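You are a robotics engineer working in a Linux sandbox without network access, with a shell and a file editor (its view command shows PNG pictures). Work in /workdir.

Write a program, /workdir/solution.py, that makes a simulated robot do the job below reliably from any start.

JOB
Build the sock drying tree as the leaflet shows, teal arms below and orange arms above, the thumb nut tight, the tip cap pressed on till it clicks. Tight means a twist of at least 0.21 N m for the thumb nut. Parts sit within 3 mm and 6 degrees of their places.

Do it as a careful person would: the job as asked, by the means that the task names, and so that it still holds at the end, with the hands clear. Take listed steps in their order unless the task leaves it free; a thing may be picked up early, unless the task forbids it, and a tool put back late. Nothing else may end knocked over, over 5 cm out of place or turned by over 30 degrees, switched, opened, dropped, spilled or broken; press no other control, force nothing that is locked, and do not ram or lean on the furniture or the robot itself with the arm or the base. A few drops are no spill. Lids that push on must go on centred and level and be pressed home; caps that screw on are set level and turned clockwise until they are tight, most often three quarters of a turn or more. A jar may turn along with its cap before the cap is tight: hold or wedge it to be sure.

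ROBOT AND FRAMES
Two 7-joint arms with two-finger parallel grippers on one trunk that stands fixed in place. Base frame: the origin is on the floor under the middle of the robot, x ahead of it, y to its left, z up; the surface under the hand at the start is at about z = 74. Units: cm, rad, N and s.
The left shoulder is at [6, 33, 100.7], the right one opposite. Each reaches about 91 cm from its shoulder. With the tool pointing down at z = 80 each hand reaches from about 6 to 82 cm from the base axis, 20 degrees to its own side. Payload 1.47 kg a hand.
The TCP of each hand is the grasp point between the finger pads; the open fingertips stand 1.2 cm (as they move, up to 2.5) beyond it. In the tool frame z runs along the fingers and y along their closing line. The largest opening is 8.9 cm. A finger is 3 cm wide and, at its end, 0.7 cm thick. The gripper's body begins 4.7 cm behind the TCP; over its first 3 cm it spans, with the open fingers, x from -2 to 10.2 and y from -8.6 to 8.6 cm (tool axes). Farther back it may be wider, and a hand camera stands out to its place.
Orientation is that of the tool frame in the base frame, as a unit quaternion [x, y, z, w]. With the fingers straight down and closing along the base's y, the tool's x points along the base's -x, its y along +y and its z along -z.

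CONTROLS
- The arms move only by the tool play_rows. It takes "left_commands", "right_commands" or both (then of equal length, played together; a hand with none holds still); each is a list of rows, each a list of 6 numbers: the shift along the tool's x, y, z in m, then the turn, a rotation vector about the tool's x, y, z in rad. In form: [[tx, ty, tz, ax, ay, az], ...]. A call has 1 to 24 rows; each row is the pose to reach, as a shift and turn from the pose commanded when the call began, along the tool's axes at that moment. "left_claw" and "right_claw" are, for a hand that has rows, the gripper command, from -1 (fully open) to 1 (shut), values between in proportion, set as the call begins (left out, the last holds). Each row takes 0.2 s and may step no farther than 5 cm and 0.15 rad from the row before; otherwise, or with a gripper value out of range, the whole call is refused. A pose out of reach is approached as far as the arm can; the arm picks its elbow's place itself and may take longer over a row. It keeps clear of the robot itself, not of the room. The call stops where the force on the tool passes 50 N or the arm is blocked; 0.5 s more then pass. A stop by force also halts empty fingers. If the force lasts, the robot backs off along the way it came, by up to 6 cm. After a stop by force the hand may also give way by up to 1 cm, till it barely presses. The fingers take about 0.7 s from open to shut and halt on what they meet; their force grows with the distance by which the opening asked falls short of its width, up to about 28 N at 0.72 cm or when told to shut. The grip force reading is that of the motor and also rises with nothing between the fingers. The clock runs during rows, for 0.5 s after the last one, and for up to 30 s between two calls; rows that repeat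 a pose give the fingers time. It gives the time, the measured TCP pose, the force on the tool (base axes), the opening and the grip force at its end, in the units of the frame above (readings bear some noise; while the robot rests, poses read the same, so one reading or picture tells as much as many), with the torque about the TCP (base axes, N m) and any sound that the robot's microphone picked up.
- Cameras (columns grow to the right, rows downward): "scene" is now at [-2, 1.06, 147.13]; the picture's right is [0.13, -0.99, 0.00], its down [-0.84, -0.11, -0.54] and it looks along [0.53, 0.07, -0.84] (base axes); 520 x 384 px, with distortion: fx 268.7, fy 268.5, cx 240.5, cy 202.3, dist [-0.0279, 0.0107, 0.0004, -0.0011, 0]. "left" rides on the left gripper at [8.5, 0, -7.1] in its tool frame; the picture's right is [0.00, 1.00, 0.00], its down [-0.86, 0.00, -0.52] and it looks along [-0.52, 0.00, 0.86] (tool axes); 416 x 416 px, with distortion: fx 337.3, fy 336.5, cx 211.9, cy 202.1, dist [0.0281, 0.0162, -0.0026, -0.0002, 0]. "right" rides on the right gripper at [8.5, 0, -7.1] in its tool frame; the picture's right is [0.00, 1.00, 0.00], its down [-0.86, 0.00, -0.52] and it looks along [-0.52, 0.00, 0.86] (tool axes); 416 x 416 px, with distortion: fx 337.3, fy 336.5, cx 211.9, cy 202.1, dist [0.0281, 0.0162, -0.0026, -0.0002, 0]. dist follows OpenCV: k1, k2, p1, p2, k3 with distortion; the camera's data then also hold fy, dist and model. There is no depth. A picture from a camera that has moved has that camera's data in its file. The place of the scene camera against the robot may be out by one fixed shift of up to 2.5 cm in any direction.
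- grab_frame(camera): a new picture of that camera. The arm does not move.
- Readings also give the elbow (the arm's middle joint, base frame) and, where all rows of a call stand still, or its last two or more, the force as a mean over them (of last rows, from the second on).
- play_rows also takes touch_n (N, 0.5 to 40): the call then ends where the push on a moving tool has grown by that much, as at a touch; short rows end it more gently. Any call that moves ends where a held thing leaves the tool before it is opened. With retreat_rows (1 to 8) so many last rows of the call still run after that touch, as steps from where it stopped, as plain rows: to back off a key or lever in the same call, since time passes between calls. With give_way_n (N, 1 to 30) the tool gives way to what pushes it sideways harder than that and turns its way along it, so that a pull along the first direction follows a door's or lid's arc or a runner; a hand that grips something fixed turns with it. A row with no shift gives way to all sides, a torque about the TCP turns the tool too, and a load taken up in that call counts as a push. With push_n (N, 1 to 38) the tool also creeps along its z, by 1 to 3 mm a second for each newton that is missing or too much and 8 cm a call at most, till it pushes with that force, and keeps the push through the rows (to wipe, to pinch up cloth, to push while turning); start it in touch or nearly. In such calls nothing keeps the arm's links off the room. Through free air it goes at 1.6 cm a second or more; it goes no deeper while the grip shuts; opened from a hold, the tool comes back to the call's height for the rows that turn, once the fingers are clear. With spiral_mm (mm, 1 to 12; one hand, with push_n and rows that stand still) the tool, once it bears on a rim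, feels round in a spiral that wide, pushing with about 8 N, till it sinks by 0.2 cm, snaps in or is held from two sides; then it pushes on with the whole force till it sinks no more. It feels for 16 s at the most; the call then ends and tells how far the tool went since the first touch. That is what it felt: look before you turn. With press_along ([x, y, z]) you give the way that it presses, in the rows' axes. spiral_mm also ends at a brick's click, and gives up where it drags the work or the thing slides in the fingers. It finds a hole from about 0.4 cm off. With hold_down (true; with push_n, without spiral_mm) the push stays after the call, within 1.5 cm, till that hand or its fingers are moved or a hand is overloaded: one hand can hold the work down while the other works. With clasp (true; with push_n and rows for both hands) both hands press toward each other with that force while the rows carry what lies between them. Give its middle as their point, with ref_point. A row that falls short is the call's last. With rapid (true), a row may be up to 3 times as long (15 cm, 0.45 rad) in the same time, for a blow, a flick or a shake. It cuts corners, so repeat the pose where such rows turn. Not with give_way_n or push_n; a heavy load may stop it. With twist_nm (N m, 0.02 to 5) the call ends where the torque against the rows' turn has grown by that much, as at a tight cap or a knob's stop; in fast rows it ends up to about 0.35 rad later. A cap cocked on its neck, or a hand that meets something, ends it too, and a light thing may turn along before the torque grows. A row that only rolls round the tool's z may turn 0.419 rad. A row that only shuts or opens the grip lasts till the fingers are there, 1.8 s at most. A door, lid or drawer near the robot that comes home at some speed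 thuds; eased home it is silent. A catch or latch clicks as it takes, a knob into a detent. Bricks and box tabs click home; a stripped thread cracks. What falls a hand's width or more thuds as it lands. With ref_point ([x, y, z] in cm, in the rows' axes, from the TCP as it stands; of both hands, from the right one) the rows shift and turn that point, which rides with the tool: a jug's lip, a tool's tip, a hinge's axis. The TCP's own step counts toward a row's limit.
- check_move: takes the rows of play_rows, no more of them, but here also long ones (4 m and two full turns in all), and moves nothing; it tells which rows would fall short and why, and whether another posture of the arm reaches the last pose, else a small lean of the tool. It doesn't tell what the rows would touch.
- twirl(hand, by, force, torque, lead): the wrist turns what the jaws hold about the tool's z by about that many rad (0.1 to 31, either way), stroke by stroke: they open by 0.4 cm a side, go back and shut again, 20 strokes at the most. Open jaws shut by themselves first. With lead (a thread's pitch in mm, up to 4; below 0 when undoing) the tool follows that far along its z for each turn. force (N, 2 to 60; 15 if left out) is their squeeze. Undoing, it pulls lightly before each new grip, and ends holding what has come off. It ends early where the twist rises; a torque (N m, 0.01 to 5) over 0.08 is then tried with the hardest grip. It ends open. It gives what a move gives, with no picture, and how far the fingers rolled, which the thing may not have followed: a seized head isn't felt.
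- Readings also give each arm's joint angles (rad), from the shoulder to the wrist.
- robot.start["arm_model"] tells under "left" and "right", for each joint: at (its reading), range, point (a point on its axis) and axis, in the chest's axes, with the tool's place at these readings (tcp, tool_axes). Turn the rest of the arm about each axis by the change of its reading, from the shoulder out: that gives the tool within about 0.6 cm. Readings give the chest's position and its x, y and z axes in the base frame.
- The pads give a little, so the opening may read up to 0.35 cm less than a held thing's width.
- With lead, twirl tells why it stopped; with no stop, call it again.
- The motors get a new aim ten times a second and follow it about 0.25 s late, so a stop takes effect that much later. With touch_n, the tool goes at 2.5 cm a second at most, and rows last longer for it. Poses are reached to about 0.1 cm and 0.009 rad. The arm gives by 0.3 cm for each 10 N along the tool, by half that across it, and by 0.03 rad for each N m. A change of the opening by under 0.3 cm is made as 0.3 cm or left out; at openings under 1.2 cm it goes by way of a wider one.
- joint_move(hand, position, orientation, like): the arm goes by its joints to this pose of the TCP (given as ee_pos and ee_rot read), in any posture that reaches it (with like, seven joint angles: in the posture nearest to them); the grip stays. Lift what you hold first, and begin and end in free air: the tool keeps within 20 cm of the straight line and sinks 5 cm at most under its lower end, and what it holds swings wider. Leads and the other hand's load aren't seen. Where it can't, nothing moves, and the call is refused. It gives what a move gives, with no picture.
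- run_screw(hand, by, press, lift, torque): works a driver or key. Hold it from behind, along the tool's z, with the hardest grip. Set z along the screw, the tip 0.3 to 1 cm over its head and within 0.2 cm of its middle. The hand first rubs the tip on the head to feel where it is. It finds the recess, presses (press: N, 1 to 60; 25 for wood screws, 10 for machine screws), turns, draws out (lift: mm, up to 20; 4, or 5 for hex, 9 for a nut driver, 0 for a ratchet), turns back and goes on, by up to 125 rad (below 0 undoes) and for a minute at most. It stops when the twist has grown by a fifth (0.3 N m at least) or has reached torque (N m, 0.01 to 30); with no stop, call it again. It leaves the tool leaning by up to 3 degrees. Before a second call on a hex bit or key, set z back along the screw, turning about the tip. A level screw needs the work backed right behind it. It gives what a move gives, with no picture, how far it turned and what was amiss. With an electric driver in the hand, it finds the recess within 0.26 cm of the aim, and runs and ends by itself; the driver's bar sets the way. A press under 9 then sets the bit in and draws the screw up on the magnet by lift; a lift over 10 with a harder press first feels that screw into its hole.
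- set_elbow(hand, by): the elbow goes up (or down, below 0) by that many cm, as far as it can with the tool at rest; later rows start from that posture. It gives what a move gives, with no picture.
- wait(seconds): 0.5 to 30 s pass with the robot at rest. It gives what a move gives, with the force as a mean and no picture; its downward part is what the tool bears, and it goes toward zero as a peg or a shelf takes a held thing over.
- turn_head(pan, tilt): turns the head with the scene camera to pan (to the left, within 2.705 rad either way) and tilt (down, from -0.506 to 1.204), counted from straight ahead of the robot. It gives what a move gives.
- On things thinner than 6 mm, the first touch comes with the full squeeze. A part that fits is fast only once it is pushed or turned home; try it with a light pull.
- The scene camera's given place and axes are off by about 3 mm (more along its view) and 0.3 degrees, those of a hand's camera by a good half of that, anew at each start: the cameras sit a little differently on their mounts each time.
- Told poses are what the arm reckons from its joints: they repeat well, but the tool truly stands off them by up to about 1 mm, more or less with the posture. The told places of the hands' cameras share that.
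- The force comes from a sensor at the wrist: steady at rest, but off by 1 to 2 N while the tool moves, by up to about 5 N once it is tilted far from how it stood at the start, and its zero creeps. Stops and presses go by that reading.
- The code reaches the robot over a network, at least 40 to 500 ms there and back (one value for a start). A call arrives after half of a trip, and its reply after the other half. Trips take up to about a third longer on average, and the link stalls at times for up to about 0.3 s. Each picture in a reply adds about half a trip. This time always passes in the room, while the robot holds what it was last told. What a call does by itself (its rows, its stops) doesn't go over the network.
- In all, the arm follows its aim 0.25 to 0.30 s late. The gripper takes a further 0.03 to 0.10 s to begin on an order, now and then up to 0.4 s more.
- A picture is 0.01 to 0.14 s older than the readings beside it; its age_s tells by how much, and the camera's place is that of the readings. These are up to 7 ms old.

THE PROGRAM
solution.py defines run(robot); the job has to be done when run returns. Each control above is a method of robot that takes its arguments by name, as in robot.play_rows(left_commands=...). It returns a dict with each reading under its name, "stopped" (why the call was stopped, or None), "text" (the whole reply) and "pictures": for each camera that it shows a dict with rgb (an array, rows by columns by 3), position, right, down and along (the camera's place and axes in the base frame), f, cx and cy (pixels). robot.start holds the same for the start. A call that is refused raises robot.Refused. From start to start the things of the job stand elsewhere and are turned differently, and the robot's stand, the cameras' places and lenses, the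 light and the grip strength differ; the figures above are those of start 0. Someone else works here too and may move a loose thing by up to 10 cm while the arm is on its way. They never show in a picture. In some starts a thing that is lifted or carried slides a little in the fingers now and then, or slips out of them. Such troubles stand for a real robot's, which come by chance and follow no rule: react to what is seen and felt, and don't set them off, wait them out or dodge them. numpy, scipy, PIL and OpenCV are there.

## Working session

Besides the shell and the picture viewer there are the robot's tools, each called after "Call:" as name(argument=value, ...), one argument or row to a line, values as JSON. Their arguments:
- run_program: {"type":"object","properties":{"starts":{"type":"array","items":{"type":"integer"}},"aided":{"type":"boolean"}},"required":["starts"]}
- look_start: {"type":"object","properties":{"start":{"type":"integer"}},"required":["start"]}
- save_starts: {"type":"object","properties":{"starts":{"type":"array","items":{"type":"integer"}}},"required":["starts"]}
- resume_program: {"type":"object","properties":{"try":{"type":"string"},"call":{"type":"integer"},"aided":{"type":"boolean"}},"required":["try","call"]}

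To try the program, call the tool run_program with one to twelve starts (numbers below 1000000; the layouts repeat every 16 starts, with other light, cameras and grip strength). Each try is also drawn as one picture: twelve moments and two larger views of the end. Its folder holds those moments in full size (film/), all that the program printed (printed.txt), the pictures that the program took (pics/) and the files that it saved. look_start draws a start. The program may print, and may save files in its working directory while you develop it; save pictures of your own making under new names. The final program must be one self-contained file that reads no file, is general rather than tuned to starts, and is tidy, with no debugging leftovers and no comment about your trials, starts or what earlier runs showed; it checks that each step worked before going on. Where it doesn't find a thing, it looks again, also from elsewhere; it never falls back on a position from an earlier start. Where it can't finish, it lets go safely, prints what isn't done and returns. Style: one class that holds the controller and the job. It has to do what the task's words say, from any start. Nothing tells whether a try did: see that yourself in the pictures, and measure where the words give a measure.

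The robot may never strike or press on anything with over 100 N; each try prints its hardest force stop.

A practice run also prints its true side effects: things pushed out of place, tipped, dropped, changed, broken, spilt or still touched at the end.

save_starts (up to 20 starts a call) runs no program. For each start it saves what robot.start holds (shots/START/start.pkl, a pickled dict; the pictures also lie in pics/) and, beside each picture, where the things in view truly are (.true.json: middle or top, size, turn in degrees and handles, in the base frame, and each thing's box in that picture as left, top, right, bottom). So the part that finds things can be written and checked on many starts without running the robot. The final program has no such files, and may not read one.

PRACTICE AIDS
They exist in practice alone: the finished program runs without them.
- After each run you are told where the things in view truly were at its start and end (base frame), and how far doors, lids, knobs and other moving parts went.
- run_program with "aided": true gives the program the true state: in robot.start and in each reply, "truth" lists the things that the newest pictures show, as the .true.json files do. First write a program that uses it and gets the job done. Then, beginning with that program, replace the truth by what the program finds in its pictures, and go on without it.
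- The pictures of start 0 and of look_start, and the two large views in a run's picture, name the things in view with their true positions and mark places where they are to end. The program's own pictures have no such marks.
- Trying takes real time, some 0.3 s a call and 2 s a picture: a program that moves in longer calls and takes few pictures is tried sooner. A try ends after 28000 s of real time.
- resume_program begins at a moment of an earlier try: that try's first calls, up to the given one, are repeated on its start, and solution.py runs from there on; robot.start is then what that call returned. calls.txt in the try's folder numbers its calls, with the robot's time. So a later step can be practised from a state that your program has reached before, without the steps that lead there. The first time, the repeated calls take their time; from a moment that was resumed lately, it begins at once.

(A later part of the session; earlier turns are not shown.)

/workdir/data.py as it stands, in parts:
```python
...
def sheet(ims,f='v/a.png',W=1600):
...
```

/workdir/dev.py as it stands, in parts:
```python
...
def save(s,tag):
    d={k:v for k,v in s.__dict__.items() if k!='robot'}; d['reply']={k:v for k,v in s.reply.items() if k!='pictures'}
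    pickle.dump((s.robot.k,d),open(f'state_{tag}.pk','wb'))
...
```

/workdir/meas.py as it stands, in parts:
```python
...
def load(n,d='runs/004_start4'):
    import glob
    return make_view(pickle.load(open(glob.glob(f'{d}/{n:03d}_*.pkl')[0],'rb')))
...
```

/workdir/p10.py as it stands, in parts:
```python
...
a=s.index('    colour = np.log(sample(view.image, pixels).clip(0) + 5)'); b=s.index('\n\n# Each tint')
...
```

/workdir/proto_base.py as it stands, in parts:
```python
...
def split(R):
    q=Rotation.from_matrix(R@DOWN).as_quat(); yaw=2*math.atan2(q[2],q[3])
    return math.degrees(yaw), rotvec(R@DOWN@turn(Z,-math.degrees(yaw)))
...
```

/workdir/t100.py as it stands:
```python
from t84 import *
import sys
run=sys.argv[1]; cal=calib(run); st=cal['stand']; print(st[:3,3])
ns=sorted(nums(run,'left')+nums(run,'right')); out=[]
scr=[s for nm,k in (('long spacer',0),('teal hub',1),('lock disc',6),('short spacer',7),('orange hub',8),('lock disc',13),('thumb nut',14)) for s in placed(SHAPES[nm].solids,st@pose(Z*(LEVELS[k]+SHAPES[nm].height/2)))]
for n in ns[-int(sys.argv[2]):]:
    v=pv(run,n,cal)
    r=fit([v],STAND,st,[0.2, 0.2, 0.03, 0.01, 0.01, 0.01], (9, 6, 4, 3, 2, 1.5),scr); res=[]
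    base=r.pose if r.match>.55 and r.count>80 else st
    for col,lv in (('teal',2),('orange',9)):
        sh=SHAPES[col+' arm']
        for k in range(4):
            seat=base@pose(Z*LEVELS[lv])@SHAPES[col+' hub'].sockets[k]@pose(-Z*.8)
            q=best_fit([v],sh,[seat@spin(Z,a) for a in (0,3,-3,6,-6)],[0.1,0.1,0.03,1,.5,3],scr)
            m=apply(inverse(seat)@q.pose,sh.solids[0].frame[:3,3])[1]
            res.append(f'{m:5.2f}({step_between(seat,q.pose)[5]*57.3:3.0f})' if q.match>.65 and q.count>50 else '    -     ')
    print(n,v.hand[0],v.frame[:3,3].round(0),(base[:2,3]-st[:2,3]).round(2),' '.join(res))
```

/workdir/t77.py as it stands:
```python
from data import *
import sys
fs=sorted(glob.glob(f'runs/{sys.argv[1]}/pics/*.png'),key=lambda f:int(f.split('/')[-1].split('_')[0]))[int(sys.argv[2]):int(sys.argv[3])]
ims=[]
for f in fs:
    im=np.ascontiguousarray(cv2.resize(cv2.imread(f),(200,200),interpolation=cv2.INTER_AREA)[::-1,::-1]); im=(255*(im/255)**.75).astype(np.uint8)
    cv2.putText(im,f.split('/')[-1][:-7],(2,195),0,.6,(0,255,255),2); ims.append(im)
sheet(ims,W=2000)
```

```bash
cd /workdir && grep -n "def look_again" -A32 solution.py; grep -n "def missing" -A6 solution.py; grep -n "def survey" -A30 solution.py; grep -n "\"scene\"\|turn_head" solution.py
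```

```text
1241:    def look_again(self):
1242-        """Looks over the whole table and the tree, each time from other places, for the parts that are lost."""
1243-        views = []
1244-        for hand in SIDE:
1245-            views += self.scan(hand, np.array(INNER_SPOTS + OUTER_SPOTS) + self.random.uniform(-1, 1, 5) * [2, 2, 0, 20, 6])
1246-        if not self.track_stand(views):
1247-            self.follow_stand("right")
1248-        self.review(views)
1249-        self.locate_lost(views)
1250-
1251-    def loose(self):
1252-        return [part for part in self.parts if not part.fitted and not any(part is other for other in self.held.values())]
1253-
1254-    def missing(self):
1255-        """Tells whether a part has gone from its place since the table was last looked over."""
1256-        return any(part.pose is None and part.seen for part in self.loose())
1257-
1258-    def review(self, views):
1259-        """Gives up the place of each loose part that the views should show there but don't."""
1260-        for part in self.loose():
1261-            if part.pose is not None:
1262-                images = [evidence(view, part.shape.colour, self.screens(part) + self.ground[2:]) for view in views]
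1263-                filled, seen, _ = coverage(views, images, part.shape, part.pose)
1264-                if seen > 2 and filled < 0.4:
1265-                    part.pose = None
1266-
1267-    def locate_lost(self, views):
1268-        """Searches for each part that has no place: on the table, then up in the tree."""
1269-        order = ["hub", "arm", "disc", "cap", "nut", "spacer"]
1270-        levels = [part.pose[2, 3] + 0.8 for part in self.fitted() if part.shape.kind == "hub"]
1271-        for part in sorted(self.loose(), key=lambda part: order.index(part.shape.kind)):
1272-            if part.pose is None:
1273-                self.locate(part, views, self.board[:2, 3], (26, 55))
1254:    def missing(self):
1255-        """Tells whether a part has gone from its place since the table was last looked over."""
1256-        return any(part.pose is None and part.seen for part in self.loose())
1257-
1258-    def review(self, views):
1259-        """Gives up the place of each loose part that the views should show there but don't."""
1260-        for part in self.loose():
1229:    def survey(self):
1230-        """Finds the stand, the leaflet and all parts."""
1231-        for hand in SIDE:
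1232-            self.shift(hand, Z * max(1, 110 - self.aim[hand][2, 3]))
1233-        views = []
1234-        for hand in SIDE:
1235-            views += self.calibrate(hand)
1236-            self.board, self.ground = self.stand, placed(board_solids(), self.stand)
1237-            views += self.scan(hand, OUTER_SPOTS)
1238-        self.leaflet = placed(LEAFLET.solids, find_leaflet(views, self.board[:3, 3], placed(STAND.solids, self.stand)))
1239-        self.locate_lost(views)
1240-
1241-    def look_again(self):
1242-        """Looks over the whole table and the tree, each time from other places, for the parts that are lost."""
1243-        views = []
1244-        for hand in SIDE:
1245-            views += self.scan(hand, np.array(INNER_SPOTS + OUTER_SPOTS) + self.random.uniform(-1, 1, 5) * [2, 2, 0, 20, 6])
1246-        if not self.track_stand(views):
1247-            self.follow_stand("right")
1248-        self.review(views)
1249-        self.locate_lost(views)
1250-
1251-    def loose(self):
1252-        return [part for part in self.parts if not part.fitted and not any(part is other for other in self.held.values())]
1253-
1254-    def missing(self):
1255-        """Tells whether a part has gone from its place since the table was last looked over."""
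1256-        return any(part.pose is None and part.seen for part in self.loose())
1257-
1258-    def review(self, views):
1259-        """Gives up the place of each loose part that the views should show there but don't."""
1186:            self.reply = self.robot.turn_head(pan=pan, tilt=tilt)
1187:            foot = find_foot(self.look("scene"))
```

```bash
cd /workdir && python3 t100.py 064_start1001 4; grep -n "_SPOTS =" solution.py; grep -n "def scan" -A16 solution.py; cat runs/064_start1001/pics/998_right.json; cat > t102.py <<'E'
import glob,json,numpy as np,sys
for d in sorted(glob.glob('runs/06[134]_start*')):
    fs=sorted(glob.glob(d+'/pics/*.json'),key=lambda f:int(f.split('/')[-1].split('_')[0]))
    fs=[f for f in fs if 'scene' not in f and 'true' not in f]
    out=[]
    for i,f in enumerate(fs):
        j=json.load(open(f)); p=np.array(j['position']); a=np.array(j['along'])
        hit=p+a*(75.4-p[2])/a[2]
        out.append((int(f.split('/')[-1].split('_')[0]),f.split('_')[-1][0],np.linalg.norm(hit-p),hit))
    np.save('/tmp/x.npy',0)
    if len(sys.argv)>1 and sys.argv[1] in d:
        for i,o in enumerate(out): print(i,o[0],o[1],round(o[2]),o[3][:2].round())
E
```

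```text
[49.73  3.23 75.24]
1017 r [ 57.   7. 112.] [-0.01  0.01]     -      -0.04( -0) -0.06( -0) -0.04( -1)     -       0.01(  0)  0.03( -0)  0.04(  0)
1021 r [ 41.   6. 123.] [-0.03  0.06] -0.12( -1) -0.06( -0) -0.03( -1) -0.03( -0) -0.05(  0) -0.00(  0)  0.07(  0)  0.03( -0)
1025 r [ 53.  12. 123.] [-0.01  0.06] -0.15( -1) -0.10( -1) -0.03( -0) -0.05( -1) -0.06(  0)  0.03(  0)  0.07(  0)  0.02( -0)
1036 r [ 57.   8. 114.] [-0.    0.03]     -      -0.06( -0) -0.05( -0) -0.02( -1)     -       0.00(  1)  0.03( -0)  0.04(  0)
302:INNER_SPOTS = [(4, 3, 4, 130, 35), (0, 0, 12, 85, 30), (-8, 5, 0, 40, 30)]
303:OUTER_SPOTS = [(9, 14, 0, 180, 14), (7, 35, 0, 180, 14), (-3, 33, 0, 135, 14), (-7, 27, 0, 60, 14)]
1221:    def scan(self, hand, spots):
1222-        """Pictures from well above of these spots on the hand's side of the board."""
1223-        self.park(OTHER[hand])
1224-        self.set_gap(hand, WIDEST)
1225-        views = [self.view_of(hand, apply(self.board, [x, y * SIDE[hand], z]), 37, heading * SIDE[hand], slant)
1226-                 for x, y, z, heading, slant in spots]
1227-        return [view for view in views if view is not None]
1228-
1229-    def survey(self):
1230-        """Finds the stand, the leaflet and all parts."""
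1231-        for hand in SIDE:
1232-            self.shift(hand, Z * max(1, 110 - self.aim[hand][2, 3]))
1233-        views = []
1234-        for hand in SIDE:
1235-            views += self.calibrate(hand)
1236-            self.board, self.ground = self.stand, placed(board_solids(), self.stand)
1237-            views += self.scan(hand, OUTER_SPOTS)
{"position": [48.7, -17.7, 101.61], "right": [-0.6389, -0.7692, -0.0027], "down": [-0.666, 0.5514, 0.5023], "along": [-0.3849, 0.3227, -0.8647], "f": 337.3, "cx": 211.9, "cy": 202.1, "fy": 336.5, "dist": [0.0281, 0.0162, -0.0026, -0.0002, 0], "model": "radial", "age_s": 0.045}
```

View /workdir/runs/064_start1001/pics/991_right.png

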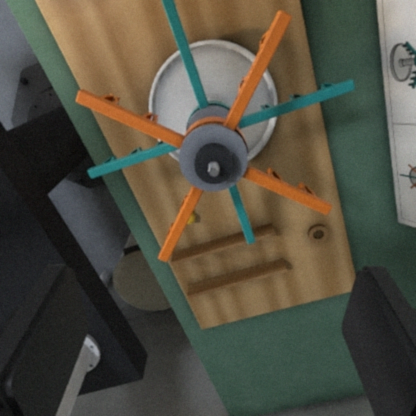

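```bash
cd /workdir && cat > t102.py <<'E'
import glob,json,numpy as np,sys
for d in sorted(glob.glob('runs/06[134]_start*')):
    fs=sorted(glob.glob(d+'/pics/*.png'),key=lambda f:int(f.split('/')[-1].split('_')[0]))
    out=[]
    for i,f in enumerate(fs):
        j=json.load(open(f[:-3]+'json')); p=np.array(j['position']); a=np.array(j['along'])
        hit=p+a*(75.4-p[2])/a[2]
        out.append((int(f.split('/')[-1].split('_')[0]),f.split('_')[-1][0],np.linalg.norm(hit-p),hit))
    flag=[abs(o[2]-37)<1.0 and o[1]!='s' for o in out]
    ev=[]
    for i in range(len(flag)-3):
        if sum(flag[i:i+4])>=3 and flag[i] and (not ev or i-ev[-1]>12): ev.append(i)
    print(d[5:],len(fs),[e for e in ev if e>22])
E
python3 t102.py
```

```text
061_start125 149 []
061_start165 142 []
061_start169 148 []
061_start172 149 []
061_start173 160 []
061_start174 153 []
061_start175 139 []
061_start185 147 []
063_start176 138 []
063_start177 134 []
063_start178 158 []
063_start179 157 []
063_start180 139 []
063_start181 144 []
063_start182 149 []
063_start183 137 []
063_start184 137 []
063_start186 158 []
063_start187 146 []
063_start188 151 []
064_start1001 184 []
064_start123459 186 [81]
064_start15551 137 []
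064_start189 139 []
064_start190 140 []
064_start191 164 []
064_start2345 143 []
064_start40404 139 []
064_start500010 175 []
064_start777773 140 []
064_start7782 140 []
064_start999998 158 []
```

```bash
cd /workdir && python3 t77.py 064_start123459 60 110 && cp v/a.png v/a1.png && python3 t77.py 064_start1001 20 100 && cp v/a.png v/a2.png && python3 t77.py 064_start1001 100 184 && cp v/a.png v/a3.png
```

```text
(no output)
```

View /workdir/v/a1.png

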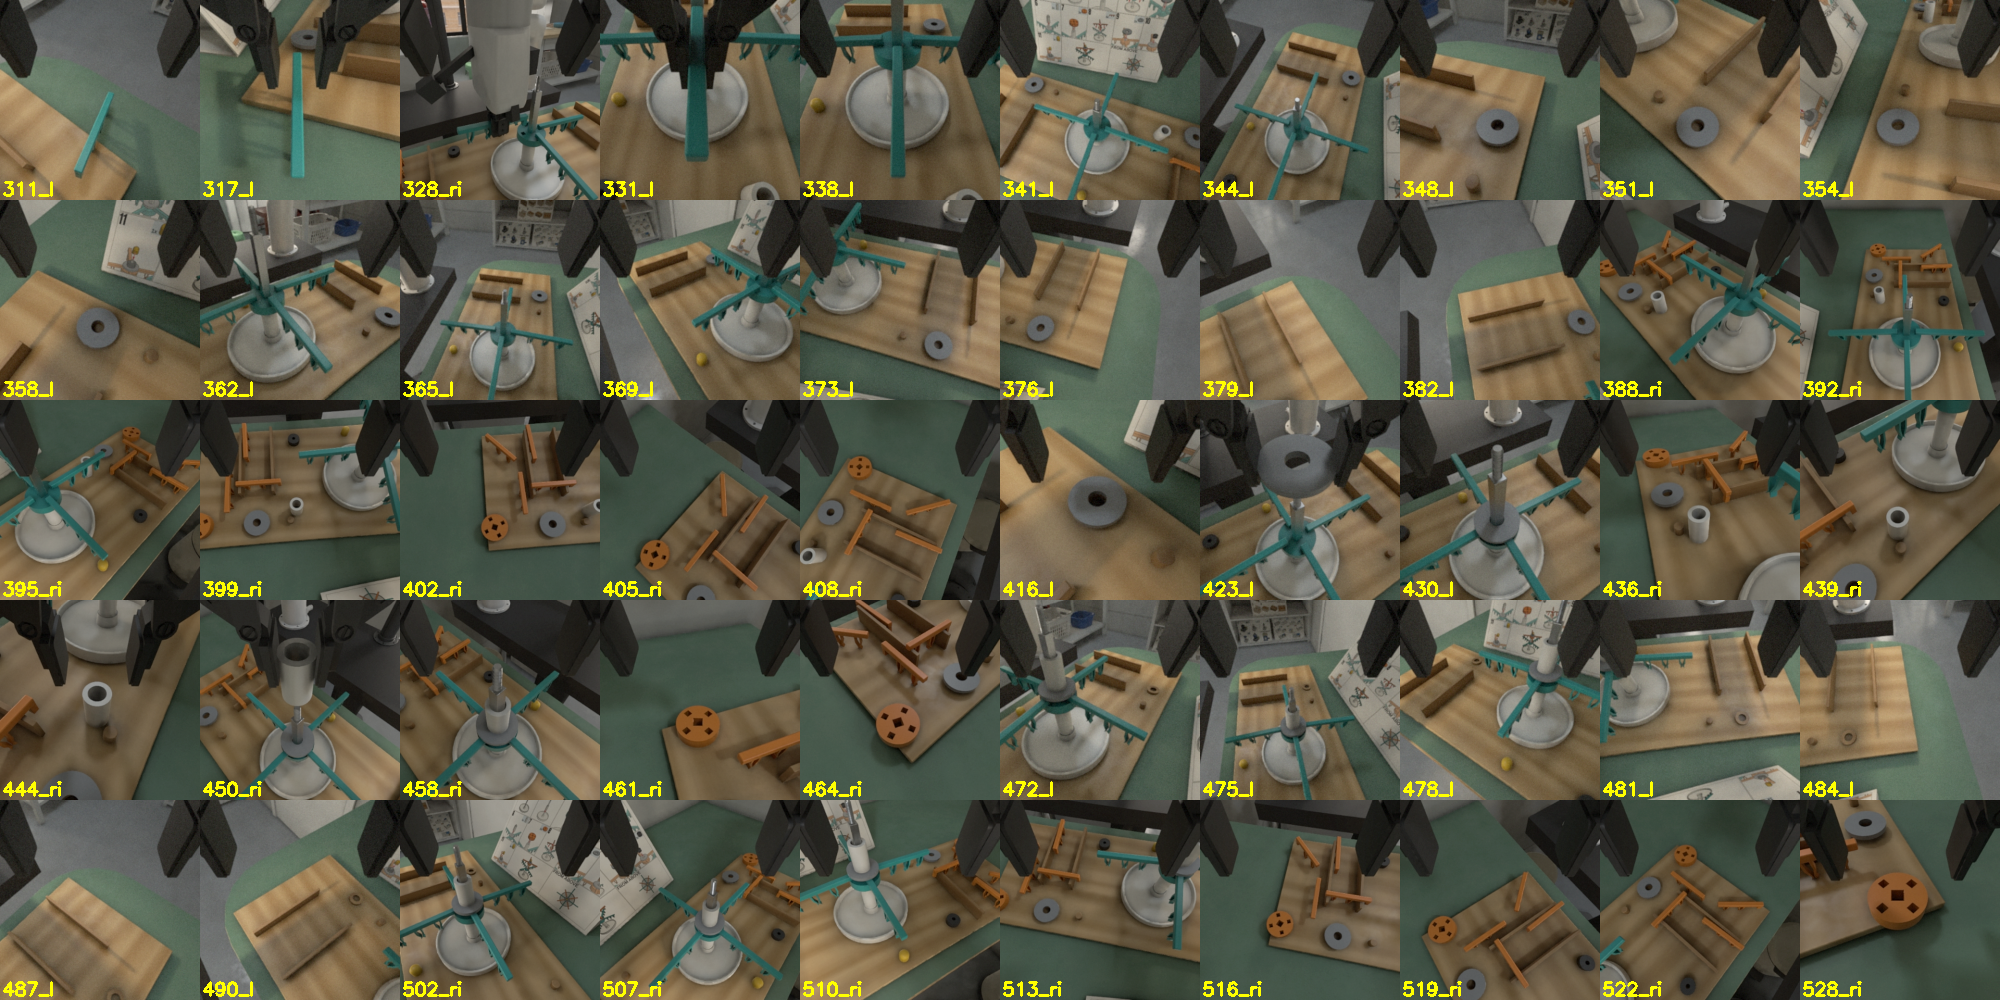

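View /workdir/v/a2.png

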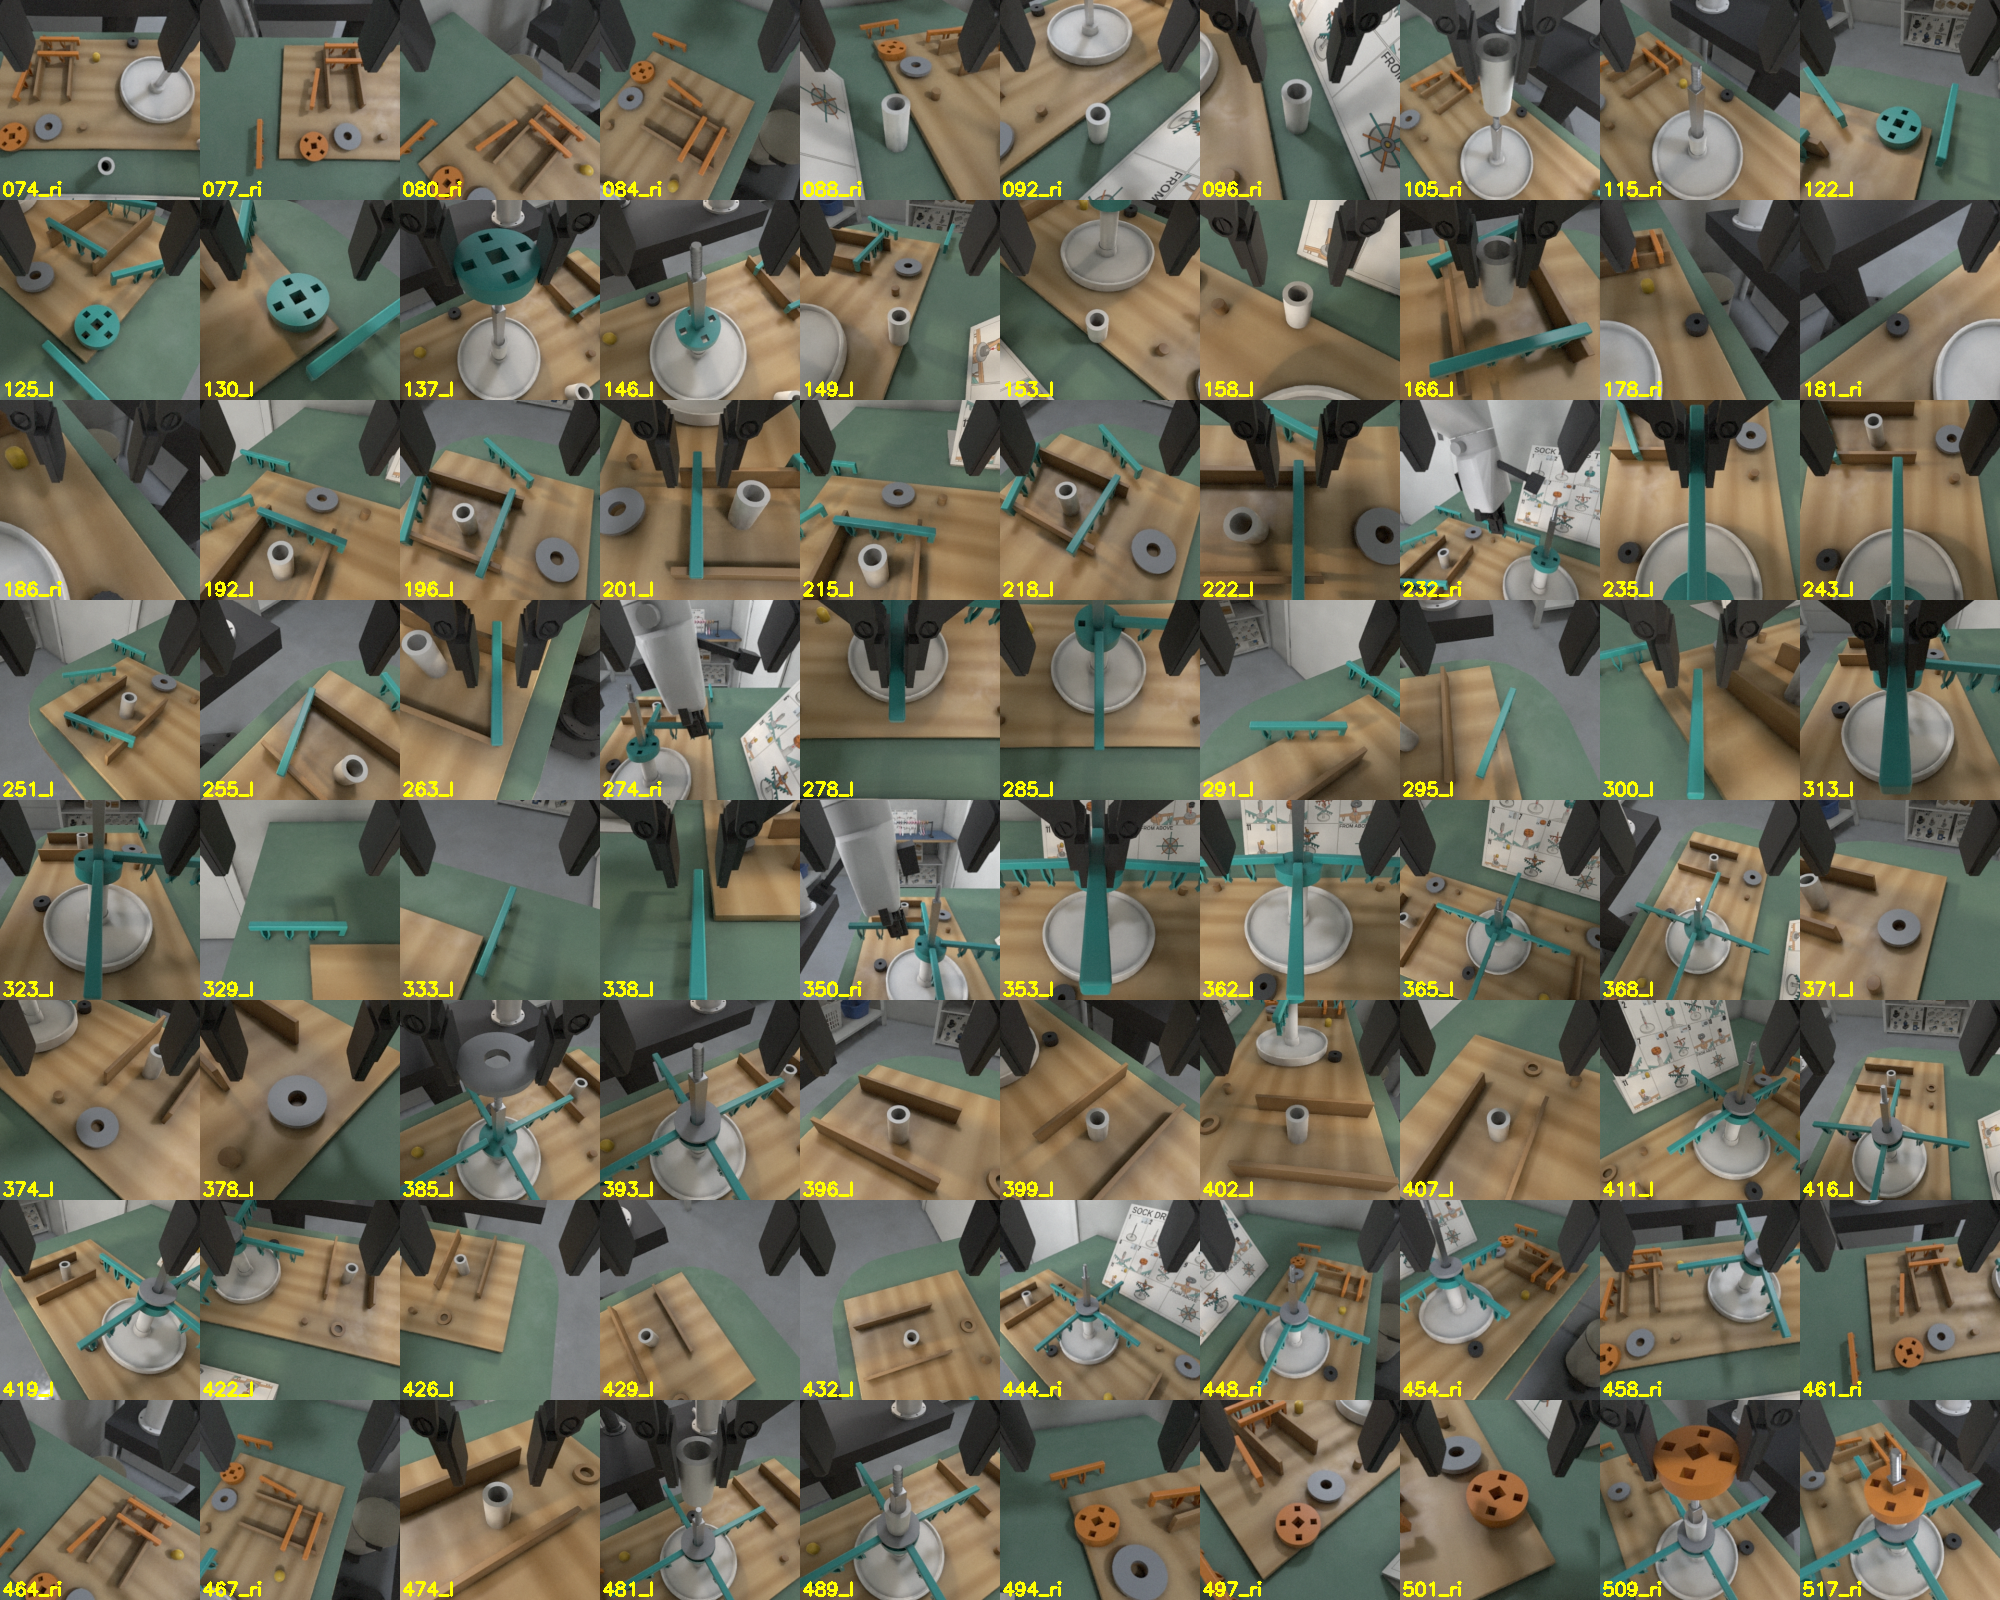

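View /workdir/v/a3.png

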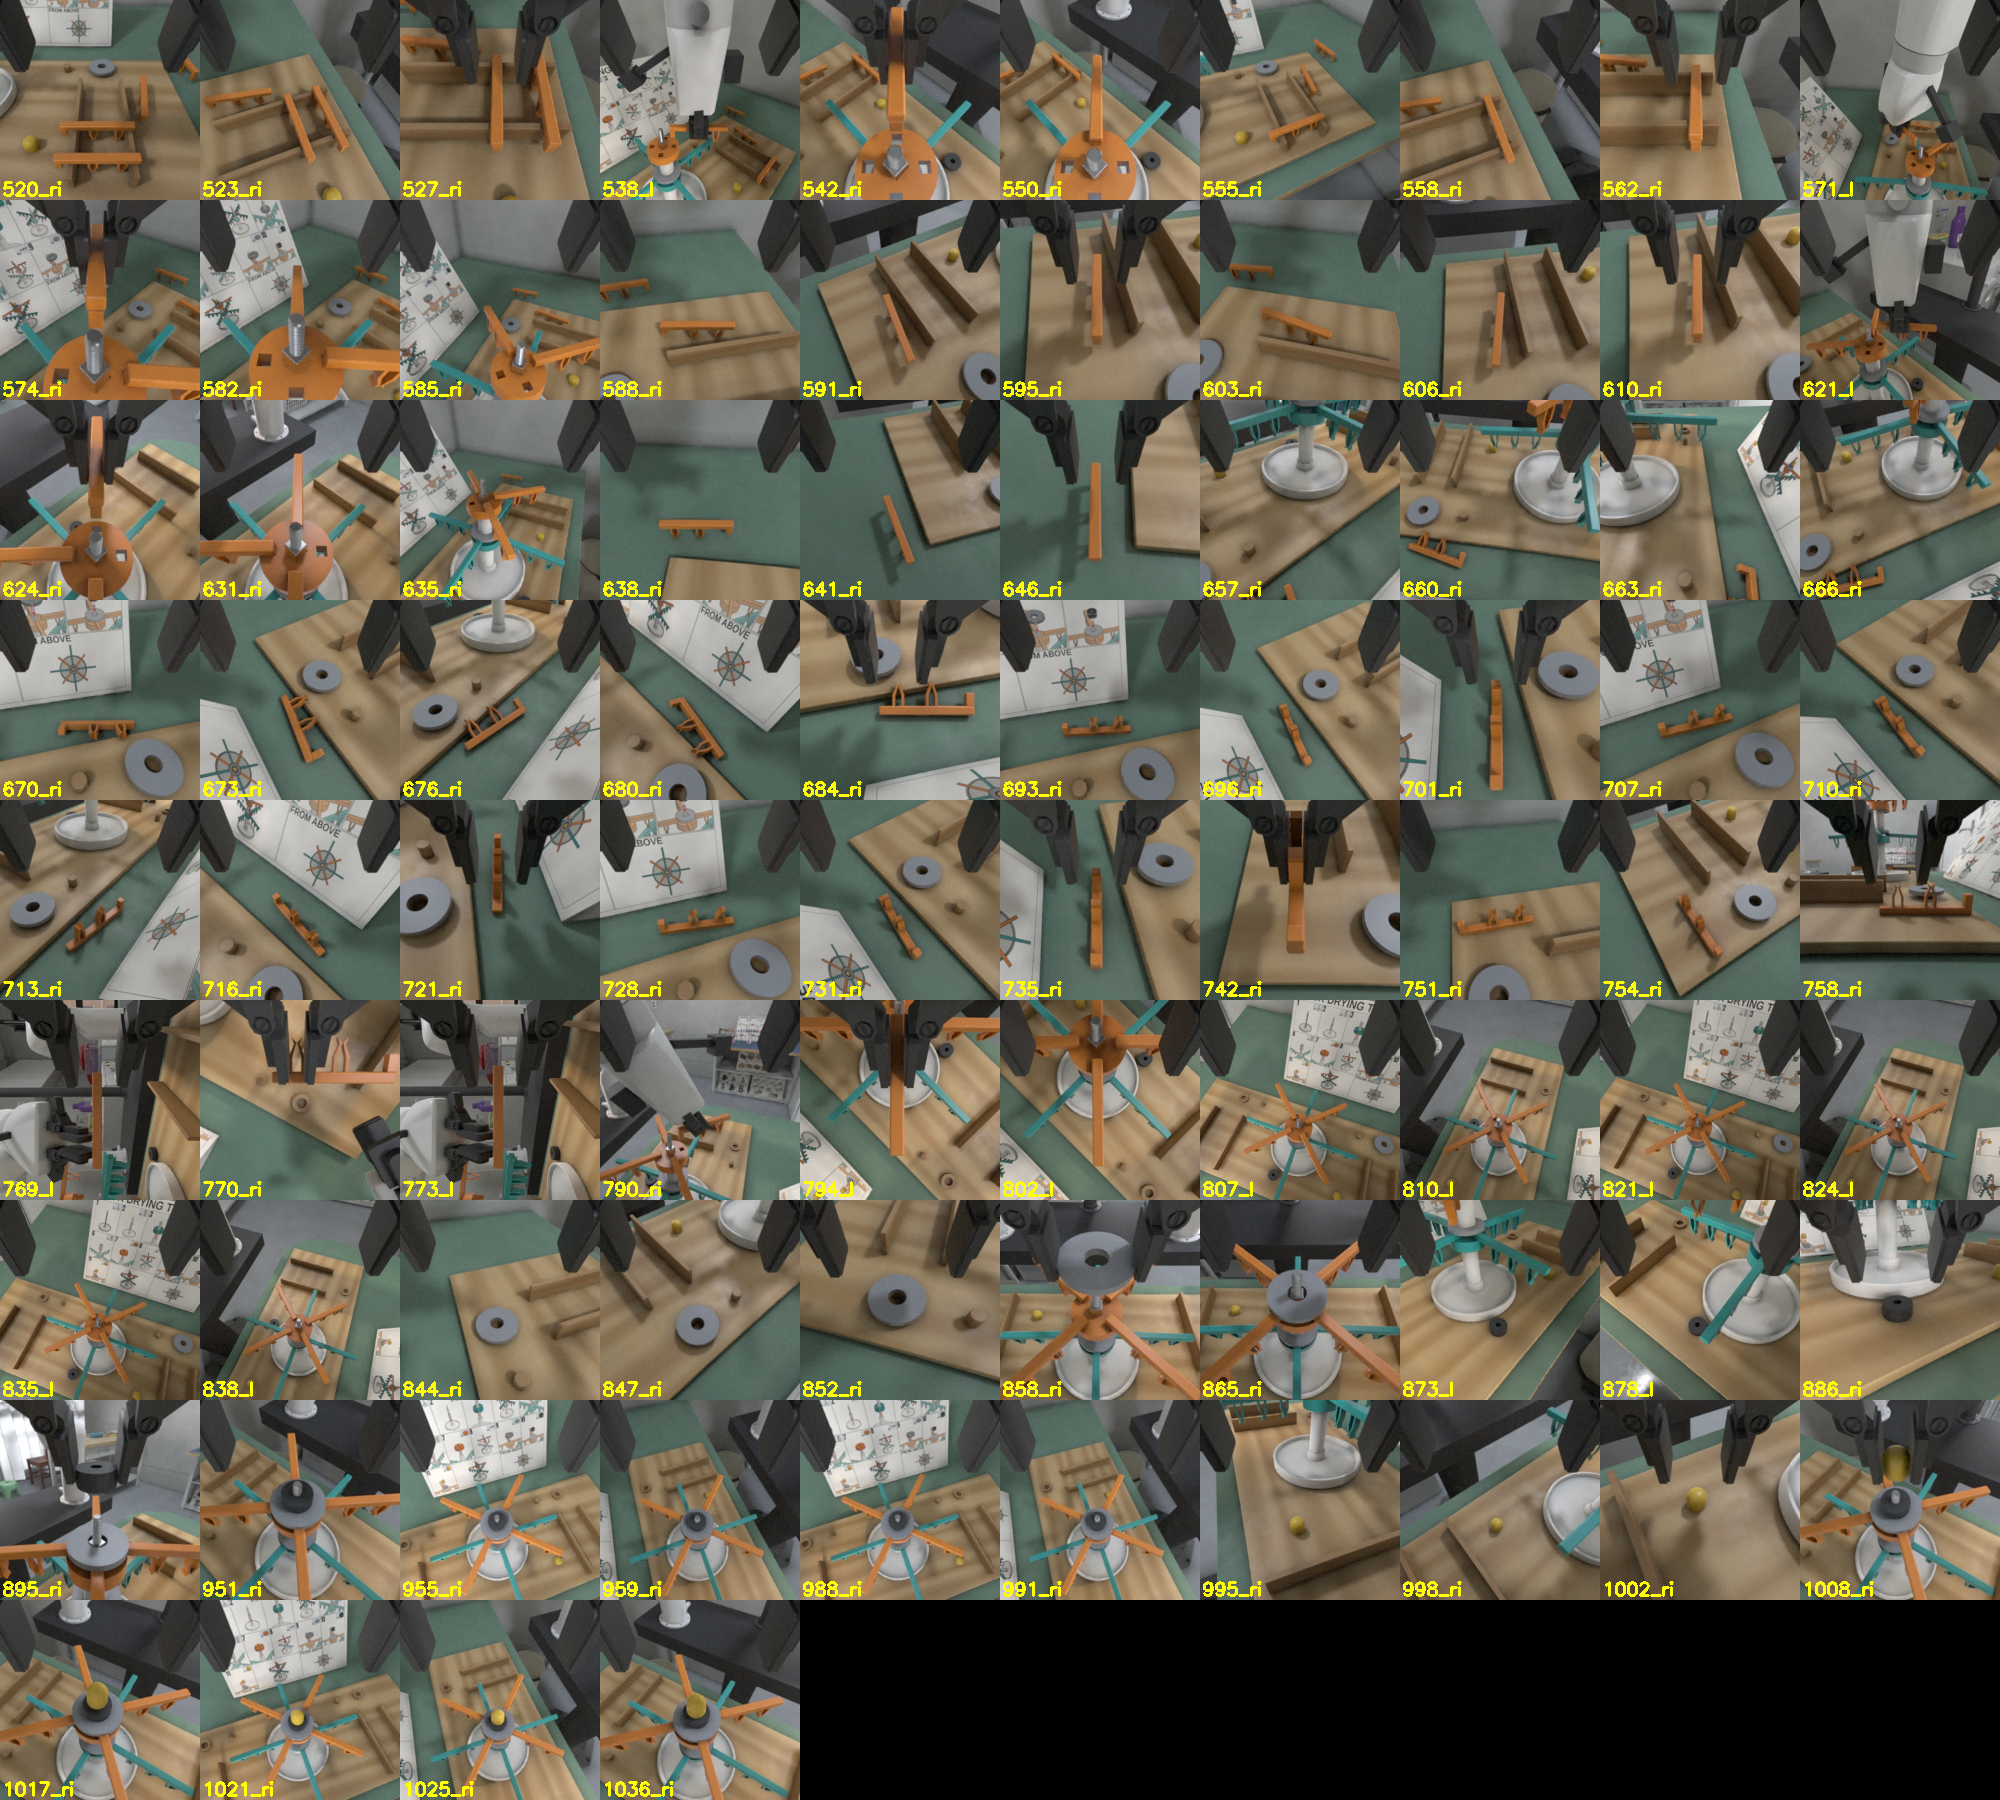

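```bash
cd /workdir && cat > t103.py <<'E'
from data import *
import sys
fs=sorted(glob.glob(f'runs/{sys.argv[1]}/pics/*.png'),key=lambda f:int(f.split('/')[-1].split('_')[0]))[24:-12]
ims=[]
for f in fs:
    im=np.ascontiguousarray(cv2.resize(cv2.imread(f),(142,142),interpolation=cv2.INTER_AREA)[::-1,::-1]); im=(255*(im/255)**.75).astype(np.uint8)
    cv2.putText(im,f.split('/')[-1][:-7],(2,138),0,.45,(0,255,255),1); ims.append(im)
sheet(ims,W=1988)
E
python3 t103.py 064_start500010 && cp v/a.png v/a1.png; python3 t103.py 064_start191 && cp v/a.png v/a2.png
```

```text
(no output)
```

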